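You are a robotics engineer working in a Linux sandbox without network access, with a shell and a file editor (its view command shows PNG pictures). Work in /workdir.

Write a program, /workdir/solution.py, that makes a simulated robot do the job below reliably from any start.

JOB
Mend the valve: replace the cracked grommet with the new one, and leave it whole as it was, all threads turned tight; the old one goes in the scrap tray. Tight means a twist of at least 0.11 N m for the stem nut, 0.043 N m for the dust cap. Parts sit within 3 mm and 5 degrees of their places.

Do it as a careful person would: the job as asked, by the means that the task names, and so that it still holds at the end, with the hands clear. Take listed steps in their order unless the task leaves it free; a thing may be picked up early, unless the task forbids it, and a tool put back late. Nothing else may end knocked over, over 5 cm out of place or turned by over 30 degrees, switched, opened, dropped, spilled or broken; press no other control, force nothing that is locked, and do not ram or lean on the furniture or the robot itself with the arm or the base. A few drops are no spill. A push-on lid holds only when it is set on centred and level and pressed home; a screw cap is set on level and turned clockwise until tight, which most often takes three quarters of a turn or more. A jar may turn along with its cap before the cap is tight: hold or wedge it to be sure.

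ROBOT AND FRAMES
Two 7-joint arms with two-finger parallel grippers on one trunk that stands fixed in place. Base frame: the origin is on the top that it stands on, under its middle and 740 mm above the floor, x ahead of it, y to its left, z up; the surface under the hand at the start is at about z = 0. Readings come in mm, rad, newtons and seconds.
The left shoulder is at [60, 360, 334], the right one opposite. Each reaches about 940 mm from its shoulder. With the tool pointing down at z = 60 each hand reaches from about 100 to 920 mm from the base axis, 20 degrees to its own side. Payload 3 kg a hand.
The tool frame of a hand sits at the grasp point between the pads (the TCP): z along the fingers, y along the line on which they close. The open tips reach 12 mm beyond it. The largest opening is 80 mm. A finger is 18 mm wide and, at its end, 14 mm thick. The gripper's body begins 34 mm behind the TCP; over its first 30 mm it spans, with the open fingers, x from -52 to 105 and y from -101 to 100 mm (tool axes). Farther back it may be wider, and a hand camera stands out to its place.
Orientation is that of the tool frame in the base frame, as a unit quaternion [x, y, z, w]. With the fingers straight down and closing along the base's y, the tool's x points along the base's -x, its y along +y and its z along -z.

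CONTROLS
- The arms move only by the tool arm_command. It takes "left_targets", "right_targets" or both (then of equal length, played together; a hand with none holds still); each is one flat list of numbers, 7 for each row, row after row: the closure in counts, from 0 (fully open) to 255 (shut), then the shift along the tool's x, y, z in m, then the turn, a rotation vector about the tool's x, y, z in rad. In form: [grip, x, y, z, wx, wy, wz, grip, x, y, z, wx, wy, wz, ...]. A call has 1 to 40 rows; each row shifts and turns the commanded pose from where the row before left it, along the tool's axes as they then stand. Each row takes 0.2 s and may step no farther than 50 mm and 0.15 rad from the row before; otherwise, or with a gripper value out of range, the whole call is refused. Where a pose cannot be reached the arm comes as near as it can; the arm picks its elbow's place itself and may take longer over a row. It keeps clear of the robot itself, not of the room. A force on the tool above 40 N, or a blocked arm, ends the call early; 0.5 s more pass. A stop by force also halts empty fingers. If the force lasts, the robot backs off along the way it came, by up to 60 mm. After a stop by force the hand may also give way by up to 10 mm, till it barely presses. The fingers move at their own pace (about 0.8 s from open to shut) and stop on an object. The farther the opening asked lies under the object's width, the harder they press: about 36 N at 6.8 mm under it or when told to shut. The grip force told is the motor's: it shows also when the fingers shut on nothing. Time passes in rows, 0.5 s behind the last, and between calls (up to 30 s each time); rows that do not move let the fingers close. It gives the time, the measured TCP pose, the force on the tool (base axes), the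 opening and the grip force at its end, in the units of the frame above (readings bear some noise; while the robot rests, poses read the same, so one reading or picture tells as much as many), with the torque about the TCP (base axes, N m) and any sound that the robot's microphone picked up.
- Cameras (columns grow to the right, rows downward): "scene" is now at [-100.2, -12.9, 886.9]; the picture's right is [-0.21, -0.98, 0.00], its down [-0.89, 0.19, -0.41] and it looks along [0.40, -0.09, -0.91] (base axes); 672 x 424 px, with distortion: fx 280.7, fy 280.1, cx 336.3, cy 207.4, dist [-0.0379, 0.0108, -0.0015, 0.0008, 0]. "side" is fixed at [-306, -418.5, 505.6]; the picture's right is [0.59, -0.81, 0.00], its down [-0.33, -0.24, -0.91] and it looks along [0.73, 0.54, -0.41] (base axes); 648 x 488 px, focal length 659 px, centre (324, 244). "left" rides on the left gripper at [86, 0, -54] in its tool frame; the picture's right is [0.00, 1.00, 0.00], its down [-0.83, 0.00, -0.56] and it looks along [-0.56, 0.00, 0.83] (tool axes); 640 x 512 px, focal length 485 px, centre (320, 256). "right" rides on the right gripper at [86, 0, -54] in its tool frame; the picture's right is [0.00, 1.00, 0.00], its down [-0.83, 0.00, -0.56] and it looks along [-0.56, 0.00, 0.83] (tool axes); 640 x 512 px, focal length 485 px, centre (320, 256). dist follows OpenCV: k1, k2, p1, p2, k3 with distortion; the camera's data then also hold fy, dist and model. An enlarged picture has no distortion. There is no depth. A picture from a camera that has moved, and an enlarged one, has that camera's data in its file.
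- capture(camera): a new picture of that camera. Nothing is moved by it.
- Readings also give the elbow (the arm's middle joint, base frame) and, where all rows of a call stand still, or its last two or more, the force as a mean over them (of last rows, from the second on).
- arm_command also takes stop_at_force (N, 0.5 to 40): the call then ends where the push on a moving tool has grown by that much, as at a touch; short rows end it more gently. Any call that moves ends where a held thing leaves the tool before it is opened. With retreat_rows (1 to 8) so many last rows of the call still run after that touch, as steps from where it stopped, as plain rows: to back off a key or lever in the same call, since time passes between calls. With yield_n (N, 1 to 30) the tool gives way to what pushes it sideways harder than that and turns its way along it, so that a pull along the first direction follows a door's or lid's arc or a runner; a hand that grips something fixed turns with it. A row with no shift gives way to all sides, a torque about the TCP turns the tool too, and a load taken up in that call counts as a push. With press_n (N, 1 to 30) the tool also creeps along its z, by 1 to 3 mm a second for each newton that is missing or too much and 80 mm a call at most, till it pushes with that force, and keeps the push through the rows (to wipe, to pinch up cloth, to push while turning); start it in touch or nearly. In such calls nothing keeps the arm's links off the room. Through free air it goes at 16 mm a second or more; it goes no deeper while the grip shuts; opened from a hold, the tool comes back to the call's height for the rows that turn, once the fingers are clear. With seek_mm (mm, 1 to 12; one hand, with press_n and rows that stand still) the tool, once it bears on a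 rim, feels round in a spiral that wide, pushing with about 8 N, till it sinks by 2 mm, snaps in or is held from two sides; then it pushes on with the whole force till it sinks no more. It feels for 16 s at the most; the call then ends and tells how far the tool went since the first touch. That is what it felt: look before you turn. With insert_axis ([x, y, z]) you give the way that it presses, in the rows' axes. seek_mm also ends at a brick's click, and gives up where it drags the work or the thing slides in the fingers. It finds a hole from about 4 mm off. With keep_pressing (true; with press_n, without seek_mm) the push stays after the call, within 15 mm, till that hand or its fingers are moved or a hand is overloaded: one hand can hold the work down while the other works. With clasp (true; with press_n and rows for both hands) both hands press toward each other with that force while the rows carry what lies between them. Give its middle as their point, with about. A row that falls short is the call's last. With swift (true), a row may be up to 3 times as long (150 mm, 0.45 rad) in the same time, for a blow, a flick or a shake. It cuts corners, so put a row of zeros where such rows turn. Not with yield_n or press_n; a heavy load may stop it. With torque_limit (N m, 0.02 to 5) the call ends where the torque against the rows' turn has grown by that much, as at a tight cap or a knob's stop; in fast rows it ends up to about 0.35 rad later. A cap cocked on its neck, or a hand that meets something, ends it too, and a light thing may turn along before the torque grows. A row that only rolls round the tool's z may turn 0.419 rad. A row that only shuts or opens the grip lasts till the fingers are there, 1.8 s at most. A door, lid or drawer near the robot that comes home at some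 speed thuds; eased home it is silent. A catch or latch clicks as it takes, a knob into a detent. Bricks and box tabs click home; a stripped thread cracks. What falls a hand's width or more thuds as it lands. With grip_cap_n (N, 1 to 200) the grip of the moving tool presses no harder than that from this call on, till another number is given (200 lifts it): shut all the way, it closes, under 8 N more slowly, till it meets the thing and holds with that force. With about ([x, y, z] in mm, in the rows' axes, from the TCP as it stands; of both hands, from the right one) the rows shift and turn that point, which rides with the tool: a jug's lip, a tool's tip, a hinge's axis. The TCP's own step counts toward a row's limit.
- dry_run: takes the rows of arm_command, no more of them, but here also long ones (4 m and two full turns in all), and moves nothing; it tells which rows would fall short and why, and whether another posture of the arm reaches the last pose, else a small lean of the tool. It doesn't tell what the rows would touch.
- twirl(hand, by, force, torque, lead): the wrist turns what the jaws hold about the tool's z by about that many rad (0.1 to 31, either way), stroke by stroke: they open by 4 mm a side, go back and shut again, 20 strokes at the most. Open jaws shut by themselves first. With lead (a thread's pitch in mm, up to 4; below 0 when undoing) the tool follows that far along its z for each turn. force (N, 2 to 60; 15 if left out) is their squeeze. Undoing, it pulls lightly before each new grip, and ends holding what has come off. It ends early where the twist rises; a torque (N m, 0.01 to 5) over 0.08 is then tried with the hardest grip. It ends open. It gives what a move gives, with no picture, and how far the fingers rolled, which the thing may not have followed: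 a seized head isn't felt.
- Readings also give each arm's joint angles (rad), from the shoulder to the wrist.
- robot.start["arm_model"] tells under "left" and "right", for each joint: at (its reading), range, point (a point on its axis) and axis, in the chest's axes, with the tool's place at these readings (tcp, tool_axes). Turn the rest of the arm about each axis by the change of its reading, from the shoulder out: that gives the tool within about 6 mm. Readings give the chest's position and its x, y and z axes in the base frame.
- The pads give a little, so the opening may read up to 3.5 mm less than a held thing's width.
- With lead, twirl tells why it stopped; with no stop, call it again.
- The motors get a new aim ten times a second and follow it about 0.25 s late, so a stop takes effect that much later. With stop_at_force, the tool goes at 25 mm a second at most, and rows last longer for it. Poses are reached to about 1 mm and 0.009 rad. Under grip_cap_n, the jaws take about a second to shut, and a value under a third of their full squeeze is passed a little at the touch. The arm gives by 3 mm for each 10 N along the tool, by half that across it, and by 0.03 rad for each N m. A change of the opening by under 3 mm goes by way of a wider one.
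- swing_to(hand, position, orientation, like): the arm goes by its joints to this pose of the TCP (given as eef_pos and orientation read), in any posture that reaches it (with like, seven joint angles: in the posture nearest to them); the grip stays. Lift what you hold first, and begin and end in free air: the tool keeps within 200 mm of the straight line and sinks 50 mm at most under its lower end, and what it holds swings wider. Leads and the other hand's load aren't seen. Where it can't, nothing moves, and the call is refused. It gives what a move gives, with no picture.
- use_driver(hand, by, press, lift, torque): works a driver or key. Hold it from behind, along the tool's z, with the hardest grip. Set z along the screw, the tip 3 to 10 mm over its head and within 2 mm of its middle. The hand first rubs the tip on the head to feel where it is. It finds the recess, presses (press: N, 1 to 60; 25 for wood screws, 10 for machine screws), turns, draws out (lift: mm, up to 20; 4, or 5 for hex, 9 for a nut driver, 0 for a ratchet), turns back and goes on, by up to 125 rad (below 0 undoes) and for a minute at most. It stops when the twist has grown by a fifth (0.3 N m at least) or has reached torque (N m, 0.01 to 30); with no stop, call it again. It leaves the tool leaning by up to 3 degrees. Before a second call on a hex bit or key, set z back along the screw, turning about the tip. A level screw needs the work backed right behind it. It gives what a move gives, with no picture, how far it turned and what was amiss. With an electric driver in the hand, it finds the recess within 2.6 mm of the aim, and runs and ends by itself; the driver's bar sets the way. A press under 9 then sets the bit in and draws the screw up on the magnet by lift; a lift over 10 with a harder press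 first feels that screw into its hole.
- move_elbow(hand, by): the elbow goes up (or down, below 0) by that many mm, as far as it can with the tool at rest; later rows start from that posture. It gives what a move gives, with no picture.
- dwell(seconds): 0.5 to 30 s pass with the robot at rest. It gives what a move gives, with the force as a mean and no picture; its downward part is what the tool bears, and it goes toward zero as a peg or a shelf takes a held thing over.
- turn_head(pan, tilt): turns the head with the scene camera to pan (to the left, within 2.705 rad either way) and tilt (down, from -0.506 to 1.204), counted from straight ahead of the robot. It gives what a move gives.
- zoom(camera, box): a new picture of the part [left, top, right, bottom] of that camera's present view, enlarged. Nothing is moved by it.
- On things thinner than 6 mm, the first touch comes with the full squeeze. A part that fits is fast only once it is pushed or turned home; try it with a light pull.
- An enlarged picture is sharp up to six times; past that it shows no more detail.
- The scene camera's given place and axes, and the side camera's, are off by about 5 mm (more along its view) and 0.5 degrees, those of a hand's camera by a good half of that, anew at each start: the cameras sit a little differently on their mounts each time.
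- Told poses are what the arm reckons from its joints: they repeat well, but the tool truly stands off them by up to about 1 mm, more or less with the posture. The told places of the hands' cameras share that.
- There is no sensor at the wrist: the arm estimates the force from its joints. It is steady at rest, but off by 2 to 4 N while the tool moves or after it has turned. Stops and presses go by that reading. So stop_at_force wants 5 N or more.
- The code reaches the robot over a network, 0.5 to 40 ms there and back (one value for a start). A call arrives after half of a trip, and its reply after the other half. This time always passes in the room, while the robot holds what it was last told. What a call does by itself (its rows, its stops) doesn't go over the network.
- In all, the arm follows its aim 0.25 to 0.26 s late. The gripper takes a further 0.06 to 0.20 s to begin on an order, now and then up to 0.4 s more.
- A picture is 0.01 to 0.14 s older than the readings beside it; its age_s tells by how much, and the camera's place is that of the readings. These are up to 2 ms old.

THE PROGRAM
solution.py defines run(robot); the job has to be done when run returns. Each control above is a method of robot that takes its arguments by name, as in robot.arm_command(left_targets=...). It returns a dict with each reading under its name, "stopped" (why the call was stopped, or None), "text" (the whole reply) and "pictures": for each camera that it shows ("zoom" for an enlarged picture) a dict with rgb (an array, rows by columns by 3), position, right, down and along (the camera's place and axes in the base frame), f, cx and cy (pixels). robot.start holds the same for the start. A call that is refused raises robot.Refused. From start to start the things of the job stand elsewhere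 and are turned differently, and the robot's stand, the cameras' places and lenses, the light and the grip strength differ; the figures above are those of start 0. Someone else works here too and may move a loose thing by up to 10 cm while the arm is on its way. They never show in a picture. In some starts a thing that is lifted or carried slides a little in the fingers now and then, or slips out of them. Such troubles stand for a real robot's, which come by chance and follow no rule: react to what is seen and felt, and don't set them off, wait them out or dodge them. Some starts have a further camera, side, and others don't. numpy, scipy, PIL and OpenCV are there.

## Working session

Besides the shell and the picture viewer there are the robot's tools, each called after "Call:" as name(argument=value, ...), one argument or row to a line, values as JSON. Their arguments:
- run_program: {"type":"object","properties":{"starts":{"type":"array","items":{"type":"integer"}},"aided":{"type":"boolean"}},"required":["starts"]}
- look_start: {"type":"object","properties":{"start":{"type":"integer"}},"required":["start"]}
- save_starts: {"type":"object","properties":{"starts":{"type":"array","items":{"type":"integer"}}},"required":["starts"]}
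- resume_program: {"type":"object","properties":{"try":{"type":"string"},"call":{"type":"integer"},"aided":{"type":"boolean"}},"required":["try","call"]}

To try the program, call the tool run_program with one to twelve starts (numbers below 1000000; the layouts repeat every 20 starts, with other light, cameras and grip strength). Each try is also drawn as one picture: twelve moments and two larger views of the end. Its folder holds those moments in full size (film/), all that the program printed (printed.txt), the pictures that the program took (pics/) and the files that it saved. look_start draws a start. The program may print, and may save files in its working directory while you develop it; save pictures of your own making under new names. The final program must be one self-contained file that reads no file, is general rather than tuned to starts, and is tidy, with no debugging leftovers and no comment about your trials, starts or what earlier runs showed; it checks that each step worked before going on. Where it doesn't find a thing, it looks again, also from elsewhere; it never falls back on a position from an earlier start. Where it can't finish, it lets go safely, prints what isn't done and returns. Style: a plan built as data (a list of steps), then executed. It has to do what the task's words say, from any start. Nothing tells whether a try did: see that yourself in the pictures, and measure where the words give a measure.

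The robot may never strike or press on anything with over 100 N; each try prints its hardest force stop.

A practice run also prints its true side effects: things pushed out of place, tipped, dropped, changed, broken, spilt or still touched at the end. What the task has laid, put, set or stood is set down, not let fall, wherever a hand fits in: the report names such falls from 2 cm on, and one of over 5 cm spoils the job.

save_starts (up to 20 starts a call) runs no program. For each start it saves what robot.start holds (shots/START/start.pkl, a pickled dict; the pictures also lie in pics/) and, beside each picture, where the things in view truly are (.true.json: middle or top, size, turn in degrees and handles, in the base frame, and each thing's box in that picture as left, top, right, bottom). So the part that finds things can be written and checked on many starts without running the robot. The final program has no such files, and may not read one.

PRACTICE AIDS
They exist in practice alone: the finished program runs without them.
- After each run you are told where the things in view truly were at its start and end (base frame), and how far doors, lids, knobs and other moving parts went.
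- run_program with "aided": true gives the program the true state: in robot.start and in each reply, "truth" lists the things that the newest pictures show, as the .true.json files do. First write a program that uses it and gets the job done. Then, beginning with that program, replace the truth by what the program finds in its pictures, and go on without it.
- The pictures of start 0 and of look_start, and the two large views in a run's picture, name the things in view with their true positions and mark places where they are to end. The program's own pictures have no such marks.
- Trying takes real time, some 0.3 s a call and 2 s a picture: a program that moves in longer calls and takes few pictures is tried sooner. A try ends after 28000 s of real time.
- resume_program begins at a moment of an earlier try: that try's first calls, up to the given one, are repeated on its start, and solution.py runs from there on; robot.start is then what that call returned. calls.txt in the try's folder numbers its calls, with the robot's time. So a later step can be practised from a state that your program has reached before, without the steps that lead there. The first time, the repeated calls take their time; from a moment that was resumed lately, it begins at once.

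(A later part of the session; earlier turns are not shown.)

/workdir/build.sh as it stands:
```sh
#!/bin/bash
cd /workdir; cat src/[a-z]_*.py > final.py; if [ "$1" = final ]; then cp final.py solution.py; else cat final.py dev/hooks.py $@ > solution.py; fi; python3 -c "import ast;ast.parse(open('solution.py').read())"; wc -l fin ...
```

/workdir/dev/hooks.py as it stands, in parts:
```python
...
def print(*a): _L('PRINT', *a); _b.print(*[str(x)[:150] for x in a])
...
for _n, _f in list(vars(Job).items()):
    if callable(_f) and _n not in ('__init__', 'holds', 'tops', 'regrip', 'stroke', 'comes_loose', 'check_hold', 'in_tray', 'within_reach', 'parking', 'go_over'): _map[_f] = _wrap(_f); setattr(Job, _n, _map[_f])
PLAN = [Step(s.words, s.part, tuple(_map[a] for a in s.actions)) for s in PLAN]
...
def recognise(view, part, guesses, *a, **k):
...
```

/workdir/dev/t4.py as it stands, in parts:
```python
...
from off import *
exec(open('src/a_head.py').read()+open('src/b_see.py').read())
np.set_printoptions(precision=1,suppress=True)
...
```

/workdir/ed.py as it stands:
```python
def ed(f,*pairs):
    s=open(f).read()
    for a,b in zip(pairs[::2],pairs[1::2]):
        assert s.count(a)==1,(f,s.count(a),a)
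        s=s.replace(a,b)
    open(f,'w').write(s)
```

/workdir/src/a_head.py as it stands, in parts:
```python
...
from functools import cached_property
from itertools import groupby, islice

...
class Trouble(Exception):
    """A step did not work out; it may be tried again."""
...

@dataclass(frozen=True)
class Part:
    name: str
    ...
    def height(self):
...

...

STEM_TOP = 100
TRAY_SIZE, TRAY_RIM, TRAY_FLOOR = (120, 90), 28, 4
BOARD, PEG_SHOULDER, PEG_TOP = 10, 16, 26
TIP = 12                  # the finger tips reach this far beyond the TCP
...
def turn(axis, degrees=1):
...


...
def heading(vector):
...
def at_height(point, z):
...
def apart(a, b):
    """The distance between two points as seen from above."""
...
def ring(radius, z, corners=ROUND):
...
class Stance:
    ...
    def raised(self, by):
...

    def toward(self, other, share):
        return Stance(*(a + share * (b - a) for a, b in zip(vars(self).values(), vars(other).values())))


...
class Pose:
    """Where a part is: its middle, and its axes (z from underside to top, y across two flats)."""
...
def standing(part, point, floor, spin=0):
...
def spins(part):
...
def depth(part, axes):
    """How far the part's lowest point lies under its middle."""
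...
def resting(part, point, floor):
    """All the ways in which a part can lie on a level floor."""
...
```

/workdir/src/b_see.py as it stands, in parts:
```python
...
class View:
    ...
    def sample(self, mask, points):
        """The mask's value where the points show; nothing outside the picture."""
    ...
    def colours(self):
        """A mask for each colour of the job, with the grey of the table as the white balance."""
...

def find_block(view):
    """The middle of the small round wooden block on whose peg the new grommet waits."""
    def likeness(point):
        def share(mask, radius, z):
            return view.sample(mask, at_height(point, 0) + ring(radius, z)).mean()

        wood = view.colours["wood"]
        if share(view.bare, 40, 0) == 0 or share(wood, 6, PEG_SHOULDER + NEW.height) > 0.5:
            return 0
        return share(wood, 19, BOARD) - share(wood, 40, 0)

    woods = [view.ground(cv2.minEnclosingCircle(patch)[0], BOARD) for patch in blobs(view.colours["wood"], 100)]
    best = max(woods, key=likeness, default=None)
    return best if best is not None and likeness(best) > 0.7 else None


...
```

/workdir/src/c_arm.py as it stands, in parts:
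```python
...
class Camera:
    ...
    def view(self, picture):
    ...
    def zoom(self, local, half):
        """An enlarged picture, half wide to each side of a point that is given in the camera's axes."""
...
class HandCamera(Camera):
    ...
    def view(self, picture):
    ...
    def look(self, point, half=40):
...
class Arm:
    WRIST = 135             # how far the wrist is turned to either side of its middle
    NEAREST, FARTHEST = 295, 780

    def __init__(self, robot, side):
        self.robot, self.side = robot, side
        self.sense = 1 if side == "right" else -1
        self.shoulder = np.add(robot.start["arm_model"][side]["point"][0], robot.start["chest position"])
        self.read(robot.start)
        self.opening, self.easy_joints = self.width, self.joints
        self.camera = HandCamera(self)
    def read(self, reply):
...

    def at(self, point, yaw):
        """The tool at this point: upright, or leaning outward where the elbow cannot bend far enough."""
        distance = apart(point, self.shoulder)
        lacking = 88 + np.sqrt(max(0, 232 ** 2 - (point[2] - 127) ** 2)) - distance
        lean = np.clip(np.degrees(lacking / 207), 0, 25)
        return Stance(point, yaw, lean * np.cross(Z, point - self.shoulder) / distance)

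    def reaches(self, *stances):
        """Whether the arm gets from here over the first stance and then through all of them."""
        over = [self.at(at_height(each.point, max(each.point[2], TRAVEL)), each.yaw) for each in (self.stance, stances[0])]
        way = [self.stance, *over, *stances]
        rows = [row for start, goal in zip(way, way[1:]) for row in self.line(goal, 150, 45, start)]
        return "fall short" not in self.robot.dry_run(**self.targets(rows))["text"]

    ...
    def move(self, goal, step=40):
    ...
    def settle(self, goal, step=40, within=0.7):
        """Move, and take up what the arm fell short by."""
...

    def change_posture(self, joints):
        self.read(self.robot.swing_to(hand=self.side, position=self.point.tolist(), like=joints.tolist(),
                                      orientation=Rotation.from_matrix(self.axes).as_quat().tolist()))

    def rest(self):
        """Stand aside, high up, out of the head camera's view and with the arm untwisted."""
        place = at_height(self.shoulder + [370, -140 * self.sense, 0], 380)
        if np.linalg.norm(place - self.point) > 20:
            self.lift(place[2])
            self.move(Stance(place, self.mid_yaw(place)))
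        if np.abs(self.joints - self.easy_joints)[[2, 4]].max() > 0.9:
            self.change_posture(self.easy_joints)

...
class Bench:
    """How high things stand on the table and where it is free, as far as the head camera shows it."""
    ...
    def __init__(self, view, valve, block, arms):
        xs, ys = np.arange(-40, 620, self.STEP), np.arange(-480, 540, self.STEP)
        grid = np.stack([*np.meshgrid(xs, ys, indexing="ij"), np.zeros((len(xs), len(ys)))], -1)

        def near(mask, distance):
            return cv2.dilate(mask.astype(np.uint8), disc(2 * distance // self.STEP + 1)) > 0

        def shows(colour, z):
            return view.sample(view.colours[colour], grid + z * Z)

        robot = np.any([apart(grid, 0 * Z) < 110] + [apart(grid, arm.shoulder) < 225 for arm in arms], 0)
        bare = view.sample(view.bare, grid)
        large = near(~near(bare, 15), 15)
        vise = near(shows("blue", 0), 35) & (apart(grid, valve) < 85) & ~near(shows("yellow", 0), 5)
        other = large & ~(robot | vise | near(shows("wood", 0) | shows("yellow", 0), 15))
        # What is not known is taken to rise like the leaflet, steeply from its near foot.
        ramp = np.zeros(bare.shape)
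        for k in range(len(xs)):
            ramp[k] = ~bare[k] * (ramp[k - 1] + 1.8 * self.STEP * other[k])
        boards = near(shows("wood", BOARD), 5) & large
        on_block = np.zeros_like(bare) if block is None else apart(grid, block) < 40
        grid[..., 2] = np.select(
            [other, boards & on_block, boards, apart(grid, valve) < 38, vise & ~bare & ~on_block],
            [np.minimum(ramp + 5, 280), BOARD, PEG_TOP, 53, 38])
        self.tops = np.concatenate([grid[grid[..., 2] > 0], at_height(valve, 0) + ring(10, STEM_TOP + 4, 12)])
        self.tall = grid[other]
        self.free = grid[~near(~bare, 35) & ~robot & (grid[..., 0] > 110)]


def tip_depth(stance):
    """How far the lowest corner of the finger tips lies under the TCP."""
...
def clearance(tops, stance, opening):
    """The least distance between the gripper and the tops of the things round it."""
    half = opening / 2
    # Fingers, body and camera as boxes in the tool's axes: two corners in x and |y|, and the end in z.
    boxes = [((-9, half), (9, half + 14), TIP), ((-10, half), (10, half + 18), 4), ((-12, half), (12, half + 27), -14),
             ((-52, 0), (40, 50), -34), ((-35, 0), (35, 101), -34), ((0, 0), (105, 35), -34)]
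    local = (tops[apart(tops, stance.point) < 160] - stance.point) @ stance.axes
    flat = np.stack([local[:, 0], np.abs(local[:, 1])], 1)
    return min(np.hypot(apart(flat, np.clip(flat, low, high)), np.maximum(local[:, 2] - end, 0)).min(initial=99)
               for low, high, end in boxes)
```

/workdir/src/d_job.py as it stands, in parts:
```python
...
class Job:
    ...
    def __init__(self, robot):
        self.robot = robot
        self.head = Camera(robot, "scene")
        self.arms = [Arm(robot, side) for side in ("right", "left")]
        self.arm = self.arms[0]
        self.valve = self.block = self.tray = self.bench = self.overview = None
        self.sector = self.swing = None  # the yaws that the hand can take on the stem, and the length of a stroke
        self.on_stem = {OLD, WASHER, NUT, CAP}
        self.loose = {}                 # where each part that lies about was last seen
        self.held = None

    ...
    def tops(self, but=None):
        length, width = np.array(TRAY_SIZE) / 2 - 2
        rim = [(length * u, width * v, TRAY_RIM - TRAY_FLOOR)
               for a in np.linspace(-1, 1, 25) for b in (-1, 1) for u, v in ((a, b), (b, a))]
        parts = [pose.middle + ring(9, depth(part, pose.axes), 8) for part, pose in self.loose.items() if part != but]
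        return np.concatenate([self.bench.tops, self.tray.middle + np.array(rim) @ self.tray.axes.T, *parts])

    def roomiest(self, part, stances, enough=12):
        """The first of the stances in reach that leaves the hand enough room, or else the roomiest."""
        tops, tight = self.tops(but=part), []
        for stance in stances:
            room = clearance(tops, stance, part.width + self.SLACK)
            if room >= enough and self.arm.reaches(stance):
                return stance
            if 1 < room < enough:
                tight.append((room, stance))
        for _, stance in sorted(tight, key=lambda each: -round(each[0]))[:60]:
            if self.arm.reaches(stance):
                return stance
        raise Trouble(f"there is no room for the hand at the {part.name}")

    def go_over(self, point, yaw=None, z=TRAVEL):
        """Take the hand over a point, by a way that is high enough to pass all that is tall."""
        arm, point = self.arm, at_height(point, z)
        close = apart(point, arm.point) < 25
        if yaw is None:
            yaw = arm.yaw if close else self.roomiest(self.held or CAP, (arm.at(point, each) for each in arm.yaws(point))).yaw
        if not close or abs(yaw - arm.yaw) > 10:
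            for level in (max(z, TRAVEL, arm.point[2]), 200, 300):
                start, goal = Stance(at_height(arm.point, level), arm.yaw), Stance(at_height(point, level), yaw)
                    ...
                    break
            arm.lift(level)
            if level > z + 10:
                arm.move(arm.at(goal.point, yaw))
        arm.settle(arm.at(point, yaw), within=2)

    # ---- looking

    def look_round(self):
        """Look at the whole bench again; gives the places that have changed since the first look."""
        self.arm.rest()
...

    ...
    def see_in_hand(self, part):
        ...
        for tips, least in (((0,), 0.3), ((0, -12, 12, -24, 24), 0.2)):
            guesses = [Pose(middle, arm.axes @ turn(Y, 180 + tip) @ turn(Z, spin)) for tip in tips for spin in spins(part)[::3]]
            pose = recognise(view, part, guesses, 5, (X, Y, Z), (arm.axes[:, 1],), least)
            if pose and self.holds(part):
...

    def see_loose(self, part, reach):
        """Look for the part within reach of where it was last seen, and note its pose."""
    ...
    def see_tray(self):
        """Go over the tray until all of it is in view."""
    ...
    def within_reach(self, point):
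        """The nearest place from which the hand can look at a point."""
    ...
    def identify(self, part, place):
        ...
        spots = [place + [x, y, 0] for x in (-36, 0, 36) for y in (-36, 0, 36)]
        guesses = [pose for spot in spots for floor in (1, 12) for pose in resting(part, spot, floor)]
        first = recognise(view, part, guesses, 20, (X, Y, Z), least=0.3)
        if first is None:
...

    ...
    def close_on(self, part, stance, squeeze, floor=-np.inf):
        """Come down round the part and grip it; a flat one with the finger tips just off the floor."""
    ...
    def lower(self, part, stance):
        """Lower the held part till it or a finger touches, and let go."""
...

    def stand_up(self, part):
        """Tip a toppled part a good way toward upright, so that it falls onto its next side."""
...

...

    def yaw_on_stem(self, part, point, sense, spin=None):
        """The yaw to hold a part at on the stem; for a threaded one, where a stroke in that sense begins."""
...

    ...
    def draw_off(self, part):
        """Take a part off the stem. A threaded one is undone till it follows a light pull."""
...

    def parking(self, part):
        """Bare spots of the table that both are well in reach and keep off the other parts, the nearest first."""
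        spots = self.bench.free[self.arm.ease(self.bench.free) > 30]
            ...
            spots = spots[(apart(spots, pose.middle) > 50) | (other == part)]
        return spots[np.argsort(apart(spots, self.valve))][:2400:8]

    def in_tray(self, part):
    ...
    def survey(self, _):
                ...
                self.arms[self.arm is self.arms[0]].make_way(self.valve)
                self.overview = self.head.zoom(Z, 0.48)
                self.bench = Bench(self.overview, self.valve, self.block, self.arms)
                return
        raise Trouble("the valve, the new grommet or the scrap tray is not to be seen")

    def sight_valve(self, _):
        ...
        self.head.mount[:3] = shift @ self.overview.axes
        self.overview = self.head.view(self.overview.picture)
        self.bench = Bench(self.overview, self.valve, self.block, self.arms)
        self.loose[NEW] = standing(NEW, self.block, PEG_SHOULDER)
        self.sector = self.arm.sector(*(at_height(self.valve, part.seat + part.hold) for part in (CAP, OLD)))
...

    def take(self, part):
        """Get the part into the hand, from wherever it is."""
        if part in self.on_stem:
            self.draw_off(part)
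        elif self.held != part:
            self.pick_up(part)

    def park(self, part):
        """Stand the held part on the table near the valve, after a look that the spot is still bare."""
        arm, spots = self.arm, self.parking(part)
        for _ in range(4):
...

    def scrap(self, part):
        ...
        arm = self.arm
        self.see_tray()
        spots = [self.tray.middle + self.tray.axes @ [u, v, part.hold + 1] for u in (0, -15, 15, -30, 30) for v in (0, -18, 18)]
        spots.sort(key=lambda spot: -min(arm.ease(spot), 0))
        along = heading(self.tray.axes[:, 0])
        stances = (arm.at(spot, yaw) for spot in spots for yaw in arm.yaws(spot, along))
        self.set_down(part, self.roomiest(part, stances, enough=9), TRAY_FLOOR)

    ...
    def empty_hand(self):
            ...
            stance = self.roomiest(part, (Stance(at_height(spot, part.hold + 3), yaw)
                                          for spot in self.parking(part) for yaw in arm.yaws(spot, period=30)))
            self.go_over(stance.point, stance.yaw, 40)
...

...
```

View /workdir/pics/a.png

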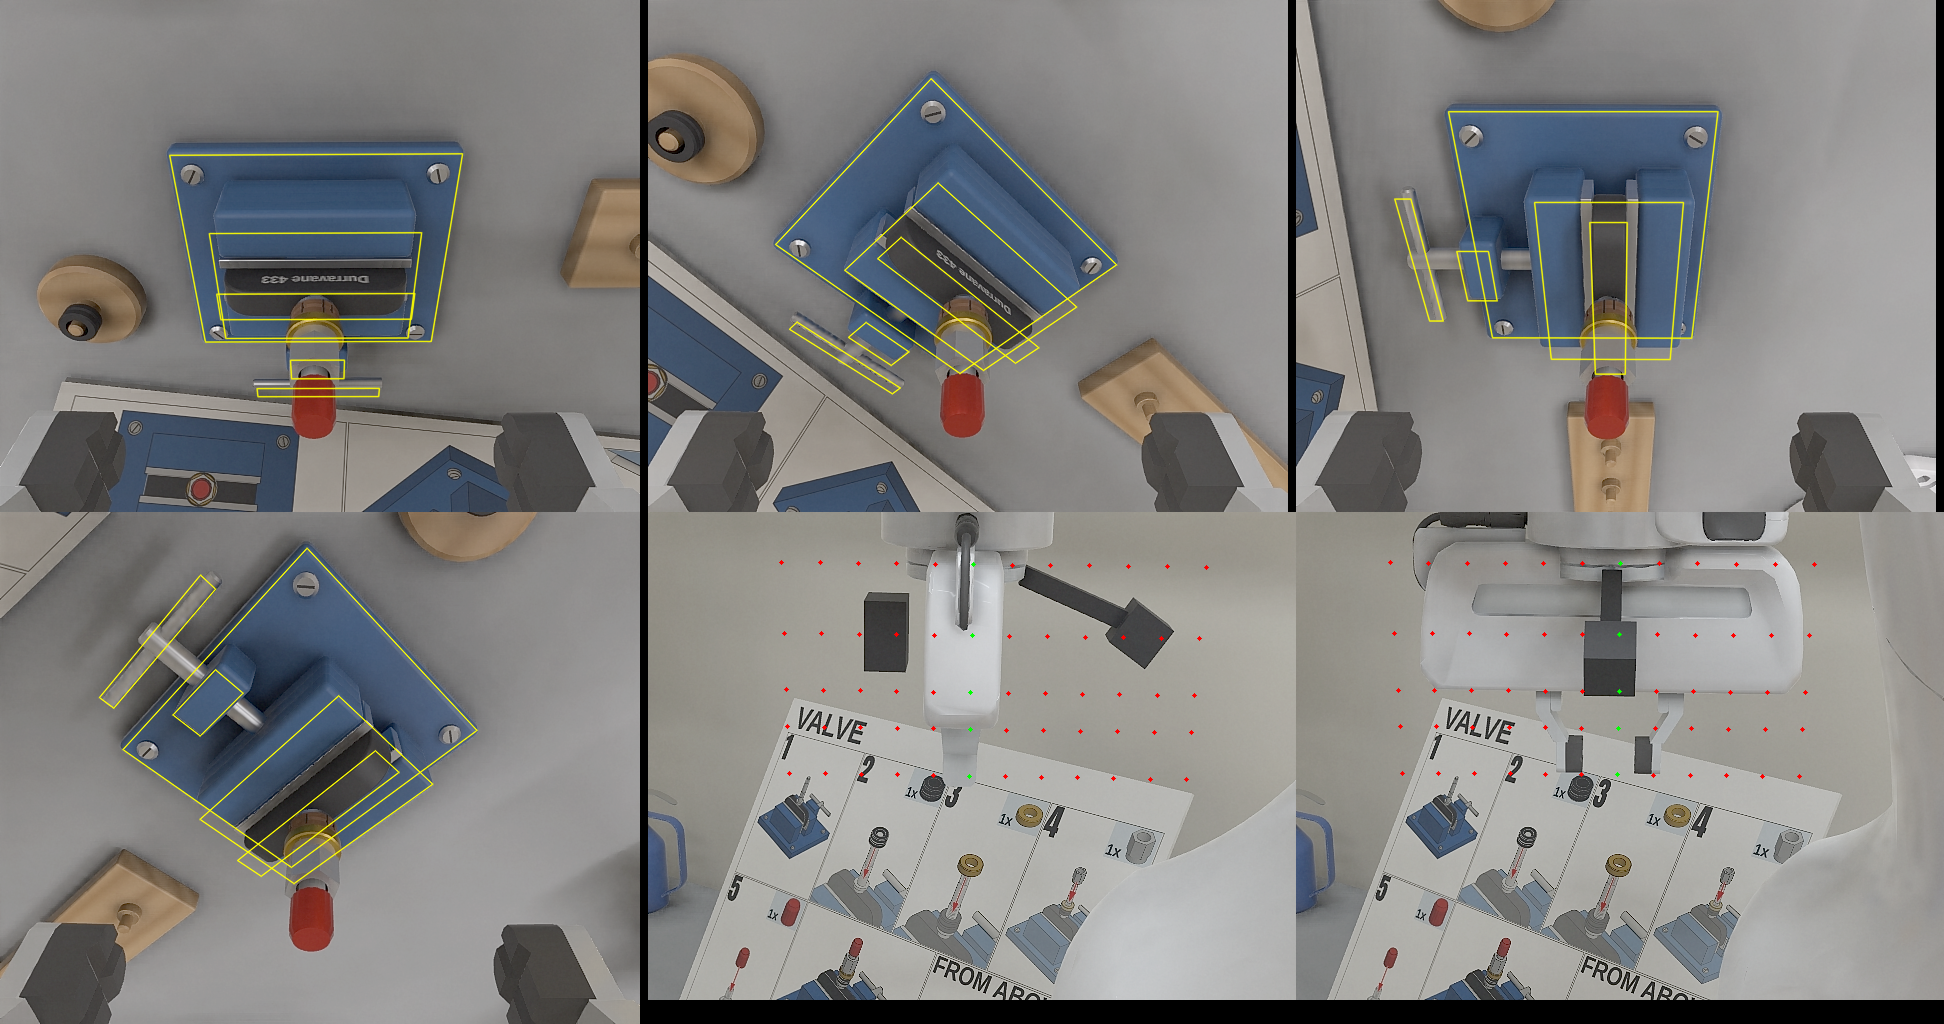

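```bash
cd /workdir && python3 - <<'P'
from ed import ed
ed('src/a_head.py', '''STEM_TOP = 100
''', '''STEM_TOP, JAW_TOP = 100, 34
# Plate, jaws, valve body, spindle, its bearing and its handle: from x to x, half width and height, round the stem.
VISE = ((-40, 60, 57, 8), (-29, 29, 36, JAW_TOP), (-6, 6, 34, 50), (29, 80, 4, 24), (46, 58, 13, 30), (74, 80, 32, 23))
''', '''@dataclass
class Stance:''', '''def slab(back, front, half, z):
    """Points all over a level rectangle."""
    xs, ys = (np.linspace(low, high, int((high - low) / 4) + 2) for low, high in ((back, front), (-half, half)))
    return np.array([(x, y, z) for x in xs for y in ys])


@dataclass
class Stance:''')
ed('src/b_see.py', '''def find_block(view):''', '''def find_vise(view, valve):
    """Points all over the top of the vise, turned so that its plate covers the most blue."""
    foot, plate = at_height(valve, 0), slab(*VISE[0])
    axes = max((turn(Z, yaw) for yaw in range(0, 360, 2)),
               key=lambda axes: view.sample(view.colours["blue"], foot + plate @ axes.T).mean())
    return foot + np.concatenate([slab(*box) for box in VISE]) @ axes.T


def find_block(view):''')
ed('src/c_arm.py', '''        grid[..., 2] = np.select(
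            [other, boards & on_block, boards, apart(grid, valve) < 38, vise & ~bare & ~on_block],
            [np.minimum(ramp + 5, 280), BOARD, PEG_TOP, 53, 38])
        self.tops = np.concatenate([grid[grid[..., 2] > 0], at_height(valve, 0) + ring(10, STEM_TOP + 4, 12)])
        self.tall = grid[other]
''', '''        grid[..., 2] = np.select([other, boards & on_block, boards], [np.minimum(ramp + 5, 280), BOARD, PEG_TOP])
        self.tops, self.tall = grid[grid[..., 2] > 0], grid[other]
''', '''    # Fingers, body and camera as boxes in the tool's axes: two corners in x and |y|, and the end in z.
    boxes = [((-9, half), (9, half + 14), TIP), ((-10, half), (10, half + 18), 4), ((-12, half), (12, half + 27), -14),
             ((-52, 0), (40, 50), -34), ((-35, 0), (35, 101), -34), ((0, 0), (105, 35), -34)]
''', '''    # Fingers, body, camera and wrist as boxes in the tool's axes: two corners in x and |y|, and the end in z.
    boxes = [((-9, half), (9, half + 15), TIP), ((-10, half), (10, half + 19), 2), ((-11, half), (11, half + 25), -9),
             ((-25, 0), (25, 103), -34), ((-54, 0), (112, 20), -43), ((-48, 0), (48, 103), -95)]
''', '''        if np.abs(self.joints - self.easy_joints)[[2, 4]].max() > 0.9:
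''', '''        if self.twisted():
''', '''    def change_posture''', '''    def twisted(self):
        return np.abs(self.joints - self.easy_joints)[[2, 4]].max() > 1.2

    def change_posture''', '''        over = [self.at(''', '''        if any(apart(each.point - self.HAND * each.axes[:, 2], self.shoulder) < self.closest(each.point) - 3 for each in stances):
            return False
        over = [self.at(''', '''        lacking = 88 + np.sqrt(max(0, 232 ** 2 - (point[2] - 127) ** 2)) - distance
        lean = np.clip(np.degrees(lacking / 207), 0, 25)
''', '''        lean = np.degrees(np.arcsin(np.clip((self.closest(point) - distance) / self.HAND, 0, 0.5)))
''', '''    def at(self, point, yaw):''', '''    @staticmethod
    def closest(point):
        """How near to the shoulder the bent elbow brings an upright tool at this point's height."""
        return 88 + np.sqrt(max(0, 232 ** 2 - (point[2] - 127) ** 2))

    def at(self, point, yaw):''', '''    NEAREST, FARTHEST''', '''    HAND = 207              # from the wrist to the TCP
    NEAREST, FARTHEST''')
s=open('src/d_job.py').read()
a=s.index('    def stand_up(self'); b=s.index('    def yaw_on_stem')
s=s[:a]+'''    def grasps(self, part):
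        """Stances that grip a loose part: upright ones first, or those from which a toppled part is best tipped up."""
        pose = self.loose[part]
        floor = pose.middle[2] - depth(part, pose.axes)
        if 45 < pose.tilt < 135:
            yaws = self.arm.yaws(pose.middle, heading(pose.axes[:, 2]), 180)
        else:
            yaws = self.arm.yaws(pose.middle, *((pose.spin, 60) if part.has_flats else ()))
        stances = []
        for lean, yaw in product((0, 10, -10, 25, *self.LEANS), yaws):
            stance = Stance(pose.middle, yaw).leaning(lean)
            z = floor + (part.hold if lean == 0 and pose.tilt < 45 else tip_depth(stance) - 0.5)
            stances.append(replace(stance, point=at_height(pose.middle - stance.axes @ [-lean / 10, 0, 9], z)))
        if pose.tilt > 45:
            stances.sort(key=lambda stance: -round(np.linalg.norm(self.righted(pose, stance).lean - stance.lean)))
        return stances

    def righted(self, pose, stance):
        """The stance, leaning so that the part gripped in it is as nearly upright as can be."""
        across, axis = stance.axes[:, 1], pose.axes[:, 2]
        lacking = np.degrees(np.arctan2(np.cross(axis, Z) @ across, axis[2]))
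        return stance.leaning(np.clip(stance.lean @ across + lacking, *self.LEANS))

    def seize(self, part):
        """Grip a loose part as it lies and lift it a little; gives the stance of the grip."""
        arm = self.arm
        arm.opening = part.width + self.SLACK
        enough = 12 if self.loose[part].middle[2] < BOARD else 5
        stance = self.roomiest(part, self.grasps(part), enough)
        self.go_over(stance.point, stance.yaw)
        rough = self.see_loose(part, 30)
        stance = self.roomiest(part, self.grasps(part), enough)
        self.go_over(stance.point, stance.yaw)
        arm.move(stance.raised(30), step=30)
        pose = self.see_loose(part, 6)
        stance.point += pose.middle - rough.middle
        self.close_on(part, stance, self.CARRY, pose.middle[2] - depth(part, pose.axes))
        self.held = part
        arm.move(arm.stance.raised(30), step=7)
        return stance

    def stand_in_the_open(self, part, grip):
        """Set a seized part down on open table, tipped toward upright so that it falls onto its next side."""
        arm, pose = self.arm, self.loose[part]
        stance = self.righted(pose, grip)
        tipping = stance.axes @ grip.axes.T
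        hanging = tipping @ (pose.middle - grip.point)
        z = max(tip_depth(stance), depth(part, tipping @ pose.axes) - hanging[2])
        lean = stance.lean @ stance.axes[:, 1]
        goal = self.roomiest(part, (Stance(at_height(spot, z), yaw).leaning(lean)
                                    for spot in self.parking(part, pose.middle) for yaw in arm.yaws(spot, period=30)))
        self.go_over(goal.point, goal.yaw, 60)
        arm.move(goal.raised(25))
        place = goal.point + turn(Z, goal.yaw - grip.yaw) @ hanging
        self.loose[part] = standing(part, place, 0)
        self.lower(part, goal)
        self.go_over(place, goal.yaw, 60)
        pose = recognise(arm.camera.look(place, 50), part, resting(part, place, 0), 20, least=0.33)
        if pose is None:
            raise Trouble(f"the {part.name} has rolled away")
        self.loose[part] = pose

    def pick_up(self, part):
        """Take a loose part, upright and in the middle of the pads."""
        for _ in range(5):
            grip = self.seize(part)
            if self.loose[part].tilt < 5 and not grip.lean.any():
                del self.loose[part]
                return
            self.stand_in_the_open(part, grip)
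        raise Trouble(f"the {part.name} does not stand up")

'''+s[b:]
open('src/d_job.py','w').write(s)
ed('src/a_head.py', 'import groupby, islice', 'import groupby, islice, product', '''    def toward(self''', '''    def leaning(self, degrees):
        """The stance, leaning about the line on which the fingers close."""
        return replace(self, lean=degrees * turn(Z, self.yaw) @ Y)

    def toward(self''')
ed('src/d_job.py', '''        parts = [pose.middle + ring(9, depth(part, pose.axes), 8) for part, pose in self.loose.items() if part != but]
        return np.concatenate([self.bench.tops, self.tray.middle + np.array(rim) @ self.tray.axes.T, *parts])
''', '''        stem = [ring(5, STEM_TOP, 8)] + [ring(part.width / 2 + 1, part.seat + part.height, 8) for part in self.on_stem - {but}]
        parts = [pose.middle + ring(9, depth(part, pose.axes), 8) for part, pose in self.loose.items() if part != but]
        others = self.bench.tops
        for pose in self.loose.values():
            others = others[apart(others, pose.middle) > 18]
        return np.concatenate([self.vise, at_height(self.valve, 0) + np.concatenate(stem),
                               self.tray.middle + np.array(rim) @ self.tray.axes.T, others, *parts])
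''', '''self.valve = self.block = self.tray =''', '''self.valve = self.vise = self.block = self.tray =''',
'''        """The first of the stances in reach that leaves the hand enough room, or else the roomiest."""
''', '''        """The first of the stances in reach that leaves the hand enough room, or else the roomiest."""
''', '''                self.overview = self.head.zoom(Z, 0.48)
                self.bench = Bench(self.overview, self.valve, self.block, self.arms)
                return
''', '''                return self.map_bench(self.head.zoom(Z, 0.48))
''', '''        self.overview = self.head.view(self.overview.picture)
        self.bench = Bench(self.overview, self.valve, self.block, self.arms)
''', '''        self.map_bench(self.head.view(self.overview.picture))
''', '''    def look_round(self):''', '''    def map_bench(self, view):
        self.overview, self.vise = view, find_vise(view, self.valve)
        self.bench = Bench(view, self.valve, self.block, self.arms)

    def look_round(self):''', '''            guesses = [Pose(middle, arm.axes @ turn(Y, 180 + tip) @ turn(Z, spin)) for tip in tips for spin in spins(part)[::3]]
            pose = recognise(view, part, guesses, 5,''', '''            guesses = [Pose(middle + slid * arm.axes[:, 2], arm.axes @ turn(Y, 180 + tip) @ turn(Z, spin))
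                       for slid, tip, spin in product((-1, 3, 7), tips, spins(part)[::3])]
            pose = recognise(view, part, guesses, 4,''', '''        guesses = [pose for spot in spots for floor in (1, 12) for pose in resting(part, spot, floor)]
''', '''        guesses = [pose for spot in spots for floor in (1, 12, JAW_TOP)[:2 + (apart(spot, self.valve) < 60)]
                   for pose in resting(part, spot, floor)]
''', '''    def parking(self, part):
        """Bare spots of the table that both are well in reach and keep off the other parts, the nearest first."""''',
'''    def parking(self, part, near):
        """Bare spots of the table that are well in reach and keep off the other parts, the nearest first."""''',
'apart(spots, self.valve))][:2400:8]', 'apart(spots, near))][:2400:8]', 'self.arm, self.parking(part)', 'self.arm, self.parking(part, self.valve)',
'for spot in self.parking(part) for yaw', 'for spot in self.parking(part, arm.point) for yaw', '''        if part in self.on_stem:
            self.draw_off(part)
        elif self.held != part:
''', '''        if self.arm.twisted():
            self.arm.rest()
        if part in self.on_stem:
            self.draw_off(part)
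        else:
''', '''        if self.held != part:
            self.see_tray()
            self.go_over(self.within_reach(self.loose[part].middle))
            self.see_loose(part, 30)
        if self.held == part or not self.in_tray(part):
''', '''        self.see_tray()
        self.go_over(self.within_reach(self.loose[part].middle))
        self.see_loose(part, 30)
        if not self.in_tray(part):
''', '''        arm.settle(arm.at(point, yaw), within=2)
''', '''        if np.linalg.norm(point - arm.point) > 2 or abs(yaw - arm.yaw) > 1:
            arm.settle(arm.at(point, yaw), within=2)
''')
ed('dev/hooks.py', "'regrip', ", "'regrip', 'grasps', 'righted', 'map_bench', 'yaw_on_stem', ")
P
cat > sumup.sh <<'E'
#!/bin/bash
# short report for runs NNN
cd /workdir; for d in runs/$1_start*; do echo "== $d $(grep -c '#' $d/log.txt) $(grep -o 'CAL [a-z]*' $d/log.txt | tail -1) swings $(grep -c SWING $d/log.txt)"; python3 - $d <<'P'
import sys,re
for l in open(sys.argv[1]+'/log.txt'):
    l=l.strip()
    if l.startswith('INHAND'):
        n=[float(x) for x in re.findall(r'-?\d+\.?\d*',l)]
        if len(n)>=9 and (max(abs(n[i]-n[5+i]) for i in range(3))>1.6 or abs(n[7])>3.6 or n[3]>2.5 or abs(n[5])>2): print('  ',l[:120])
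        if len(n)<9 and (abs(n[2])>3.6 or n[3]>2.5 or abs(n[0])>2): print('  ',l[:120])
    if l.startswith('PRINT') and 'mended' not in l or 'thud' in l or 'crack ' in l or 'Error' in l: print('  ',l[:60],'..',l[60:][-130:])
P
done
E
chmod +x sumup.sh; ./build.sh; ./sumup.sh 022
```

```text
1241 final.py
== runs/022_start14 329 CAL right swings 1
== runs/022_start17 455 CAL right swings 2
== runs/022_start4 318 CAL right swings 0
== runs/022_start6 169 CAL left swings 3
   INHAND stem nut [-0.37  0.27  0.05] tilt 26.6 s 0.26 true (array([ 0.58, -0.03,  6.6 ]), 1)
   PRINT fit the seat washer: the seat washer is not where it w .. as
   PRINT fit the seat washer: there is no room for the hand at  .. the seat washer
   PRINT fit the seat washer: there is no room for the hand at  .. the seat washer
   PRINT fit the seat washer: there is no room for the hand at  .. the seat washer
   PRINT fit the seat washer: there is no room for the hand at  .. the seat washer
   PRINT Not done: fit the seat washer; screw the stem nut tigh .. t; screw the dust cap tight; see that the cracked grommet is in the tray
```

Call:
run_program(
  starts=[6,2,9,8,10,5,3,11],
  aided=true,
)

```text
start 6: the program ran to its end; ended at 609 s after 497 calls; force stops 0; side effects: none; picture: runs/024_start6/film.png
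truly, at the start (base frame, mm): new grommet middle [320.0, -224.0, 20.0], turned -100.0 degrees; seat washer middle [250.0, 0.0, 68.0], turned -90.0 degrees; stem nut middle [250.0, 0.0, 78.0], turned -90.0 degrees; dust cap middle [250.0, 0.0, 97.0], turned -90.0 degrees; cracked grommet middle [250.0, 0.0, 62.0], turned -90.0 degrees; scrap top [195.0, -226.0, 4.0], turned 4.0 degrees; leaflet middle [420.0, 112.0, 133.0], turned -86.0 degrees; round peg block middle [320.0, -224.0, 13.0], turned -100.0 degrees; torch middle [560.0, -540.0, 22.0], turned -65.0 degrees; scrap tray middle [195.0, -226.0, 14.0], turned 4.0 degrees
truly, at the end (base frame, mm): new grommet middle [250.0, 0.0, 62.0], turned -103.0 degrees; seat washer middle [250.0, 0.0, 68.0], turned 8.0 degrees; stem nut middle [250.0, 0.0, 78.0], turned 49.0 degrees; dust cap middle [250.0, 0.0, 97.0], turned -83.0 degrees; cracked grommet middle [194.0, -225.0, 8.0], turned 162.0 degrees; scrap top [196.0, -226.0, 4.0], turned 4.0 degrees; oil can middle [580.0, 550.0, 93.0], turned -70.0 degrees; torch middle [560.0, -540.0, 22.0], turned -65.0 degrees
lay the cracked grommet in the scrap tray: the scrap tray is not where it was
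The valve is mended.

start 2: the program ran to its end; ended at 633 s after 546 calls; force stops 0; side effects: none; picture: runs/024_start2/film.png
truly, at the start (base frame, mm): new grommet middle [167.0, 34.0, 20.0], turned -125.0 degrees; seat washer middle [200.0, 150.0, 68.0], turned -90.0 degrees; stem nut middle [200.0, 150.0, 78.0], turned -90.0 degrees; dust cap middle [200.0, 150.0, 97.0], turned -90.0 degrees; cracked grommet middle [200.0, 150.0, 62.0], turned -90.0 degrees; scrap top [220.0, -110.0, 4.0], turned -90.0 degrees; leaflet middle [429.0, 261.0, 133.0], turned -90.0 degrees; oil can middle [530.0, 701.0, 93.0], turned -70.0 degrees; scrap tray middle [220.0, -110.0, 14.0], turned -90.0 degrees; peg stand middle [200.0, 350.0, 13.0], turned -90.0 degrees; round peg block middle [167.0, 34.0, 13.0], turned -125.0 degrees
truly, at the end (base frame, mm): new grommet middle [200.0, 151.0, 62.0], turned -126.0 degrees; seat washer middle [200.0, 150.0, 68.0], turned 20.0 degrees; stem nut middle [200.0, 150.0, 78.0], turned -147.0 degrees; dust cap middle [200.0, 150.0, 97.0], turned -80.0 degrees; cracked grommet middle [218.0, -110.0, 8.0], turned -91.0 degrees; scrap top [220.0, -110.0, 4.0], turned -90.0 degrees; leaflet middle [429.0, 261.0, 133.0], turned -90.0 degrees; torch middle [510.0, -390.0, 22.0], turned -65.0 degrees; oil can middle [530.0, 701.0, 93.0], turned -70.0 degrees
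The valve is mended.

start 9: the program ran to its end; ended at 734 s after 632 calls; force stops 0; side effects: pressed on partition with the arm or base; picture: runs/024_start9/film.png
truly, at the start (base frame, mm): new grommet middle [200.0, -28.0, 20.0], turned -88.0 degrees; seat washer middle [200.0, 100.0, 68.0], turned -90.0 degrees; stem nut middle [200.0, 100.0, 78.0], turned -90.0 degrees; dust cap middle [200.0, 100.0, 97.0], turned -90.0 degrees; cracked grommet middle [200.0, 100.0, 62.0], turned -90.0 degrees; scrap top [220.0, -160.0, 4.0], turned -90.0 degrees; leaflet middle [397.0, 226.0, 133.0], turned -85.0 degrees; torch middle [510.0, -440.0, 22.0], turned -65.0 degrees; peg stand middle [200.0, 300.0, 13.0], turned -90.0 degrees
truly, at the end (base frame, mm): new grommet middle [200.0, 100.0, 62.0], turned -90.0 degrees; seat washer middle [199.0, 100.0, 68.0], turned 87.0 degrees; stem nut middle [200.0, 100.0, 78.0], turned 88.0 degrees; dust cap middle [200.0, 100.0, 97.0], turned 149.0 degrees; cracked grommet middle [235.0, -161.0, 8.0], turned -90.0 degrees; scrap top [220.0, -160.0, 4.0], turned -90.0 degrees; oil can middle [530.0, 651.0, 93.0], turned -70.0 degrees; torch middle [510.0, -440.0, 22.0], turned -65.0 degrees; leaflet middle [437.0, 239.0, 133.0], turned -75.0 degrees
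screw the dust cap tight: the dust cap does not stand up
The valve is mended.

start 8: the program ran to its end; ended at 559 s after 478 calls; force stops 0; side effects: none; picture: runs/024_start8/film.png
truly, at the start (base frame, mm): new grommet middle [224.0, -5.0, 20.0], turned -105.0 degrees; seat washer middle [300.0, 150.0, 68.0], turned -90.0 degrees; stem nut middle [300.0, 150.0, 78.0], turned -90.0 degrees; dust cap middle [300.0, 150.0, 97.0], turned -90.0 degrees; scrap top [320.0, -110.0, 4.0], turned -90.0 degrees; leaflet middle [532.0, 60.0, 133.0], turned -106.0 degrees; oil can middle [630.0, 700.0, 93.0], turned -70.0 degrees; peg stand middle [300.0, 350.0, 13.0], turned -90.0 degrees; torch middle [610.0, -390.0, 22.0], turned -65.0 degrees
truly, at the end (base frame, mm): new grommet middle [300.0, 150.0, 62.0], turned -106.0 degrees; seat washer middle [300.0, 150.0, 68.0], turned -176.0 degrees; stem nut middle [300.0, 150.0, 78.0], turned 140.0 degrees; dust cap middle [300.0, 150.0, 97.0], turned -87.0 degrees; cracked grommet middle [320.0, -111.0, 8.0], turned -58.0 degrees; scrap top [319.0, -110.0, 4.0], turned -90.0 degrees; torch middle [610.0, -390.0, 22.0], turned -65.0 degrees; peg stand middle [300.0, 350.0, 13.0], turned -90.0 degrees; oil can middle [630.0, 700.0, 93.0], turned -70.0 degrees
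screw the stem nut tight: the stem nut is not where it was
The valve is mended.

start 10: the program ran to its end; ended at 530 s after 453 calls; force stops 0; side effects: none; picture: runs/024_start10/film.png
truly, at the start (base frame, mm): new grommet middle [130.0, -109.0, 20.0], turned -87.0 degrees; seat washer middle [200.0, 50.0, 68.0], turned -90.0 degrees; stem nut middle [200.0, 50.0, 78.0], turned -90.0 degrees; dust cap middle [200.0, 50.0, 97.0], turned -90.0 degrees; cracked grommet middle [200.0, 50.0, 62.0], turned -90.0 degrees; scrap top [220.0, -210.0, 4.0], turned -90.0 degrees; leaflet middle [473.0, 88.0, 133.0], turned -97.0 degrees; torch middle [510.0, -490.0, 22.0], turned -65.0 degrees
truly, at the end (base frame, mm): new grommet middle [200.0, 50.0, 62.0], turned -90.0 degrees; seat washer middle [200.0, 50.0, 68.0], turned -34.0 degrees; stem nut middle [200.0, 50.0, 78.0], turned 36.0 degrees; dust cap middle [200.0, 50.0, 97.0], turned 87.0 degrees; cracked grommet middle [218.0, -209.0, 8.0], turned -91.0 degrees; scrap top [220.0, -210.0, 4.0], turned -90.0 degrees; oil can middle [530.0, 600.0, 93.0], turned -70.0 degrees; torch middle [510.0, -490.0, 22.0], turned -65.0 degrees
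The valve is mended.

start 5: the program ran to its end; ended at 808 s after 691 calls; force stops 0; side effects: none; picture: runs/024_start5/film.png
truly, at the start (base frame, mm): new grommet middle [144.0, -78.0, 20.0], turned -74.0 degrees; seat washer middle [200.0, 50.0, 68.0], turned -90.0 degrees; stem nut middle [200.0, 50.0, 78.0], turned -90.0 degrees; dust cap middle [200.0, 50.0, 97.0], turned -90.0 degrees; cracked grommet middle [200.0, 50.0, 62.0], turned -90.0 degrees; scrap top [220.0, -210.0, 4.0], turned -90.0 degrees; leaflet middle [406.0, 152.0, 133.0], turned -73.0 degrees; peg stand middle [200.0, 250.0, 13.0], turned -90.0 degrees; oil can middle [530.0, 600.0, 93.0], turned -70.0 degrees; torch middle [510.0, -490.0, 22.0], turned -65.0 degrees
truly, at the end (base frame, mm): new grommet middle [200.0, 50.0, 62.0], turned -71.0 degrees; seat washer middle [200.0, 51.0, 68.0], turned -94.0 degrees; stem nut middle [200.0, 50.0, 78.0], turned 37.0 degrees; dust cap middle [200.0, 50.0, 97.0], turned 87.0 degrees; cracked grommet middle [217.0, -210.0, 8.0], turned -90.0 degrees; scrap top [220.0, -210.0, 4.0], turned -90.0 degrees; oil can middle [530.0, 600.0, 93.0], turned -70.0 degrees; torch middle [510.0, -490.0, 22.0], turned -65.0 degrees
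fit the seat washer: the seat washer does not stand up
fit the seat washer: the seat washer does not stand up
The valve is mended.

start 3: the program ran to its end; ended at 554 s after 446 calls; force stops 0; side effects: none; picture: runs/024_start3/film.png
truly, at the start (base frame, mm): new grommet middle [223.0, -24.0, 20.0], turned -72.0 degrees; seat washer middle [300.0, 100.0, 68.0], turned -90.0 degrees; stem nut middle [300.0, 100.0, 78.0], turned -90.0 degrees; dust cap middle [300.0, 100.0, 97.0], turned -90.0 degrees; cracked grommet middle [300.0, 100.0, 62.0], turned -90.0 degrees; scrap top [342.0, -33.0, 4.0], turned -91.0 degrees; leaflet middle [554.0, 61.0, 133.0], turned -100.0 degrees; torch middle [610.0, -440.0, 22.0], turned -65.0 degrees; oil can middle [630.0, 650.0, 93.0], turned -70.0 degrees; peg stand middle [300.0, 300.0, 13.0], turned -90.0 degrees; scrap tray middle [342.0, -33.0, 14.0], turned -91.0 degrees
truly, at the end (base frame, mm): new grommet middle [300.0, 100.0, 62.0], turned -73.0 degrees; seat washer middle [299.0, 100.0, 68.0], turned -33.0 degrees; stem nut middle [300.0, 100.0, 78.0], turned 77.0 degrees; dust cap middle [300.0, 100.0, 97.0], turned -89.0 degrees; cracked grommet middle [342.0, -34.0, 8.0], turned -151.0 degrees; scrap top [342.0, -33.0, 4.0], turned -91.0 degrees; torch middle [610.0, -440.0, 22.0], turned -65.0 degrees; oil can middle [630.0, 650.0, 93.0], turned -70.0 degrees; peg stand middle [300.0, 300.0, 13.0], turned -90.0 degrees
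The valve is mended.

start 11: the program ran to its end; ended at 607 s after 502 calls; force stops 0; side effects: none; picture: runs/024_start11/film.png
truly, at the start (base frame, mm): new grommet middle [235.0, 11.0, 20.0], turned -109.0 degrees; seat washer middle [300.0, 100.0, 68.0], turned -90.0 degrees; stem nut middle [300.0, 100.0, 78.0], turned -90.0 degrees; dust cap middle [300.0, 100.0, 97.0], turned -90.0 degrees; cracked grommet middle [300.0, 100.0, 62.0], turned -90.0 degrees; scrap top [271.0, -128.0, 4.0], turned -87.0 degrees; leaflet middle [530.0, 153.0, 133.0], turned -106.0 degrees; torch middle [610.0, -440.0, 22.0], turned -65.0 degrees; oil can middle [630.0, 650.0, 93.0], turned -70.0 degrees
truly, at the end (base frame, mm): new grommet middle [300.0, 100.0, 62.0], turned -121.0 degrees; seat washer middle [300.0, 100.0, 68.0], turned 148.0 degrees; stem nut middle [300.0, 100.0, 78.0], turned -164.0 degrees; dust cap middle [300.0, 100.0, 97.0], turned 62.0 degrees; cracked grommet middle [269.0, -127.0, 8.0], turned -88.0 degrees; scrap top [271.0, -128.0, 4.0], turned -87.0 degrees; torch middle [610.0, -440.0, 22.0], turned -65.0 degrees; oil can middle [630.0, 650.0, 93.0], turned -70.0 degrees; peg stand middle [300.0, 300.0, 13.0], turned -90.0 degrees
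fit the new grommet: the new grommet does not slide down the stem
The valve is mended.
```

```bash
cd /workdir; ./sumup.sh 024
```

```text
== runs/024_start10 319 CAL left swings 1
== runs/024_start11 353 CAL right swings 0
   PRINT fit the new grommet: the new grommet does not slide do .. wn the stem
== runs/024_start2 387 CAL right swings 1
== runs/024_start3 310 CAL right swings 0
== runs/024_start5 475 CAL left swings 0
   PRINT fit the seat washer: the seat washer does not stand up .. 
   PRINT fit the seat washer: the seat washer does not stand up .. 
== runs/024_start6 342 CAL left swings 0
   PRINT lay the cracked grommet in the scrap tray: the scrap t .. ray is not where it was
== runs/024_start8 332 CAL right swings 1
   PRINT screw the stem nut tight: the stem nut is not where it ..  was
== runs/024_start9 429 CAL right swings 2
   INHAND cracked grommet [ 0.01  0.17 -0.25] tilt 7.4 s 0.40 true (array([-0.02, -0.27, -0.02]), 7)
   PRINT screw the dust cap tight: the dust cap does not stand  .. up
```

```bash
cd /workdir && grep -n "'leaflet'" runs/024_start9/log.txt | sed -E "s/ w [0-9].*('leaflet': \([^)]*\)).*/ \1/" | cut -c1-200| head; grep -n "SWING\|< seize\|> lower" runs/024_start9/log.txt | cut -c1-150; echo; grep -n "< seize\|> lower" runs/024_start5/log.txt | cut -c1-150 | head -12
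```

```text
2:  #1 r t1 n3 [ 554.4 -184.7  380.4] [0. 0. 0.] 'leaflet': (397, 226, 133, -85, 0)
492:      #381 r t459 n4 [330.2 -39.2  60.1] [-30.9   0.3   0. ] 'leaflet': (412, 228, 133, -82, 0)
493:      #382 r t461 n6 [329.6 -40.6  40.2] [-31.1  41.5  -0.1] 'leaflet': (431, 235, 133, -77, 0)
495:        #383 r t463 n4 [329.9 -40.4  18.6] [-31.2  42.3  -0.5] 'leaflet': (437, 239, 133, -75, 0)
5:  SWING
58:    > lower dust cap [[120.    95.    12.93] yaw 25 lean [0. 0. 0.]]
121:    > lower stem nut [[140.   -10.    15.08] yaw 180 lean [0. 0. 0.]]
160:    > lower seat washer [[270. -10.  12.] yaw -0 lean [0. 0. 0.]]
204:    > lower cracked grommet [[ 236.05 -160.06   19.19] yaw -0 lean [-5.  5.  0.]]
236:    < seize [[199.98 -28.31  28.  ] yaw 0 lean [0. 0. 0.]]
281:    < seize [[270.21 -10.06  10.5 ] yaw 0 lean [0. 0. 0.]]
328:    < seize [[140.   -10.72  15.  ] yaw 180 lean [0. 0. 0.]]
429:  SWING
477:    < seize [[119.15  97.59  14.44] yaw 119 lean [-37. -20.   0.]]
494:      > lower dust cap [[330.   -40.    14.94] yaw -31 lean [22. 36.  0.]]
525:    < seize [[326.28 -39.43  13.85] yaw 89 lean [20. -0.  0.]]
531:      > lower dust cap [[325.   -40.    14.35] yaw 89 lean [20. -0.  0.]]
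562:    < seize [[323.47 -39.42  14.18] yaw 194 lean [  6. -24.   0.]]
568:      > lower dust cap [[325.   -40.    14.68] yaw 194 lean [  6. -24.   0.]]
599:    < seize [[327.3  -40.42  13.85] yaw 89 lean [20. -0.  0.]]
605:      > lower dust cap [[325.   -40.    14.35] yaw 89 lean [20. -0.  0.]]
636:    < seize [[323.38 -39.37  14.18] yaw 194 lean [  6. -24.   0.]]
642:      > lower dust cap [[325.   -40.    14.68] yaw 194 lean [  6. -24.   0.]]
705:    < seize [[324.69 -34.81  13.  ] yaw 24 lean [0. 0. 0.]]

60:    > lower dust cap [[210.   -50.    12.67] yaw -114 lean [0. 0. 0.]]
123:    > lower stem nut [[290.   -35.    14.36] yaw 0 lean [0. 0. 0.]]
162:    > lower seat washer [[255. -75.  12.] yaw 0 lean [0. 0. 0.]]
205:    > lower cracked grommet [[ 216.75 -209.3    16.  ] yaw -0 lean [ 0.  0. -0.]]
238:    < seize [[143.34 -77.24  28.  ] yaw -0 lean [0. 0. 0.]]
284:    < seize [[255.55 -75.27  12.88] yaw -0 lean [ 0. 10.  0.]]
290:      > lower seat washer [[255.   -75.    13.38] yaw 0 lean [-0. 10.  0.]]
319:    < seize [[255.72 -75.02  12.88] yaw 0 lean [-0. 10.  0.]]
325:      > lower seat washer [[255.   -75.    13.38] yaw 0 lean [-0. 10.  0.]]
354:    < seize [[254.01 -74.6   12.88] yaw 1 lean [-0. 10.  0.]]
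360:      > lower seat washer [[255.   -75.    13.38] yaw 1 lean [-0. 10.  0.]]
389:    < seize [[254.8  -75.27  12.88] yaw 1 lean [-0. 10.  0.]]
```

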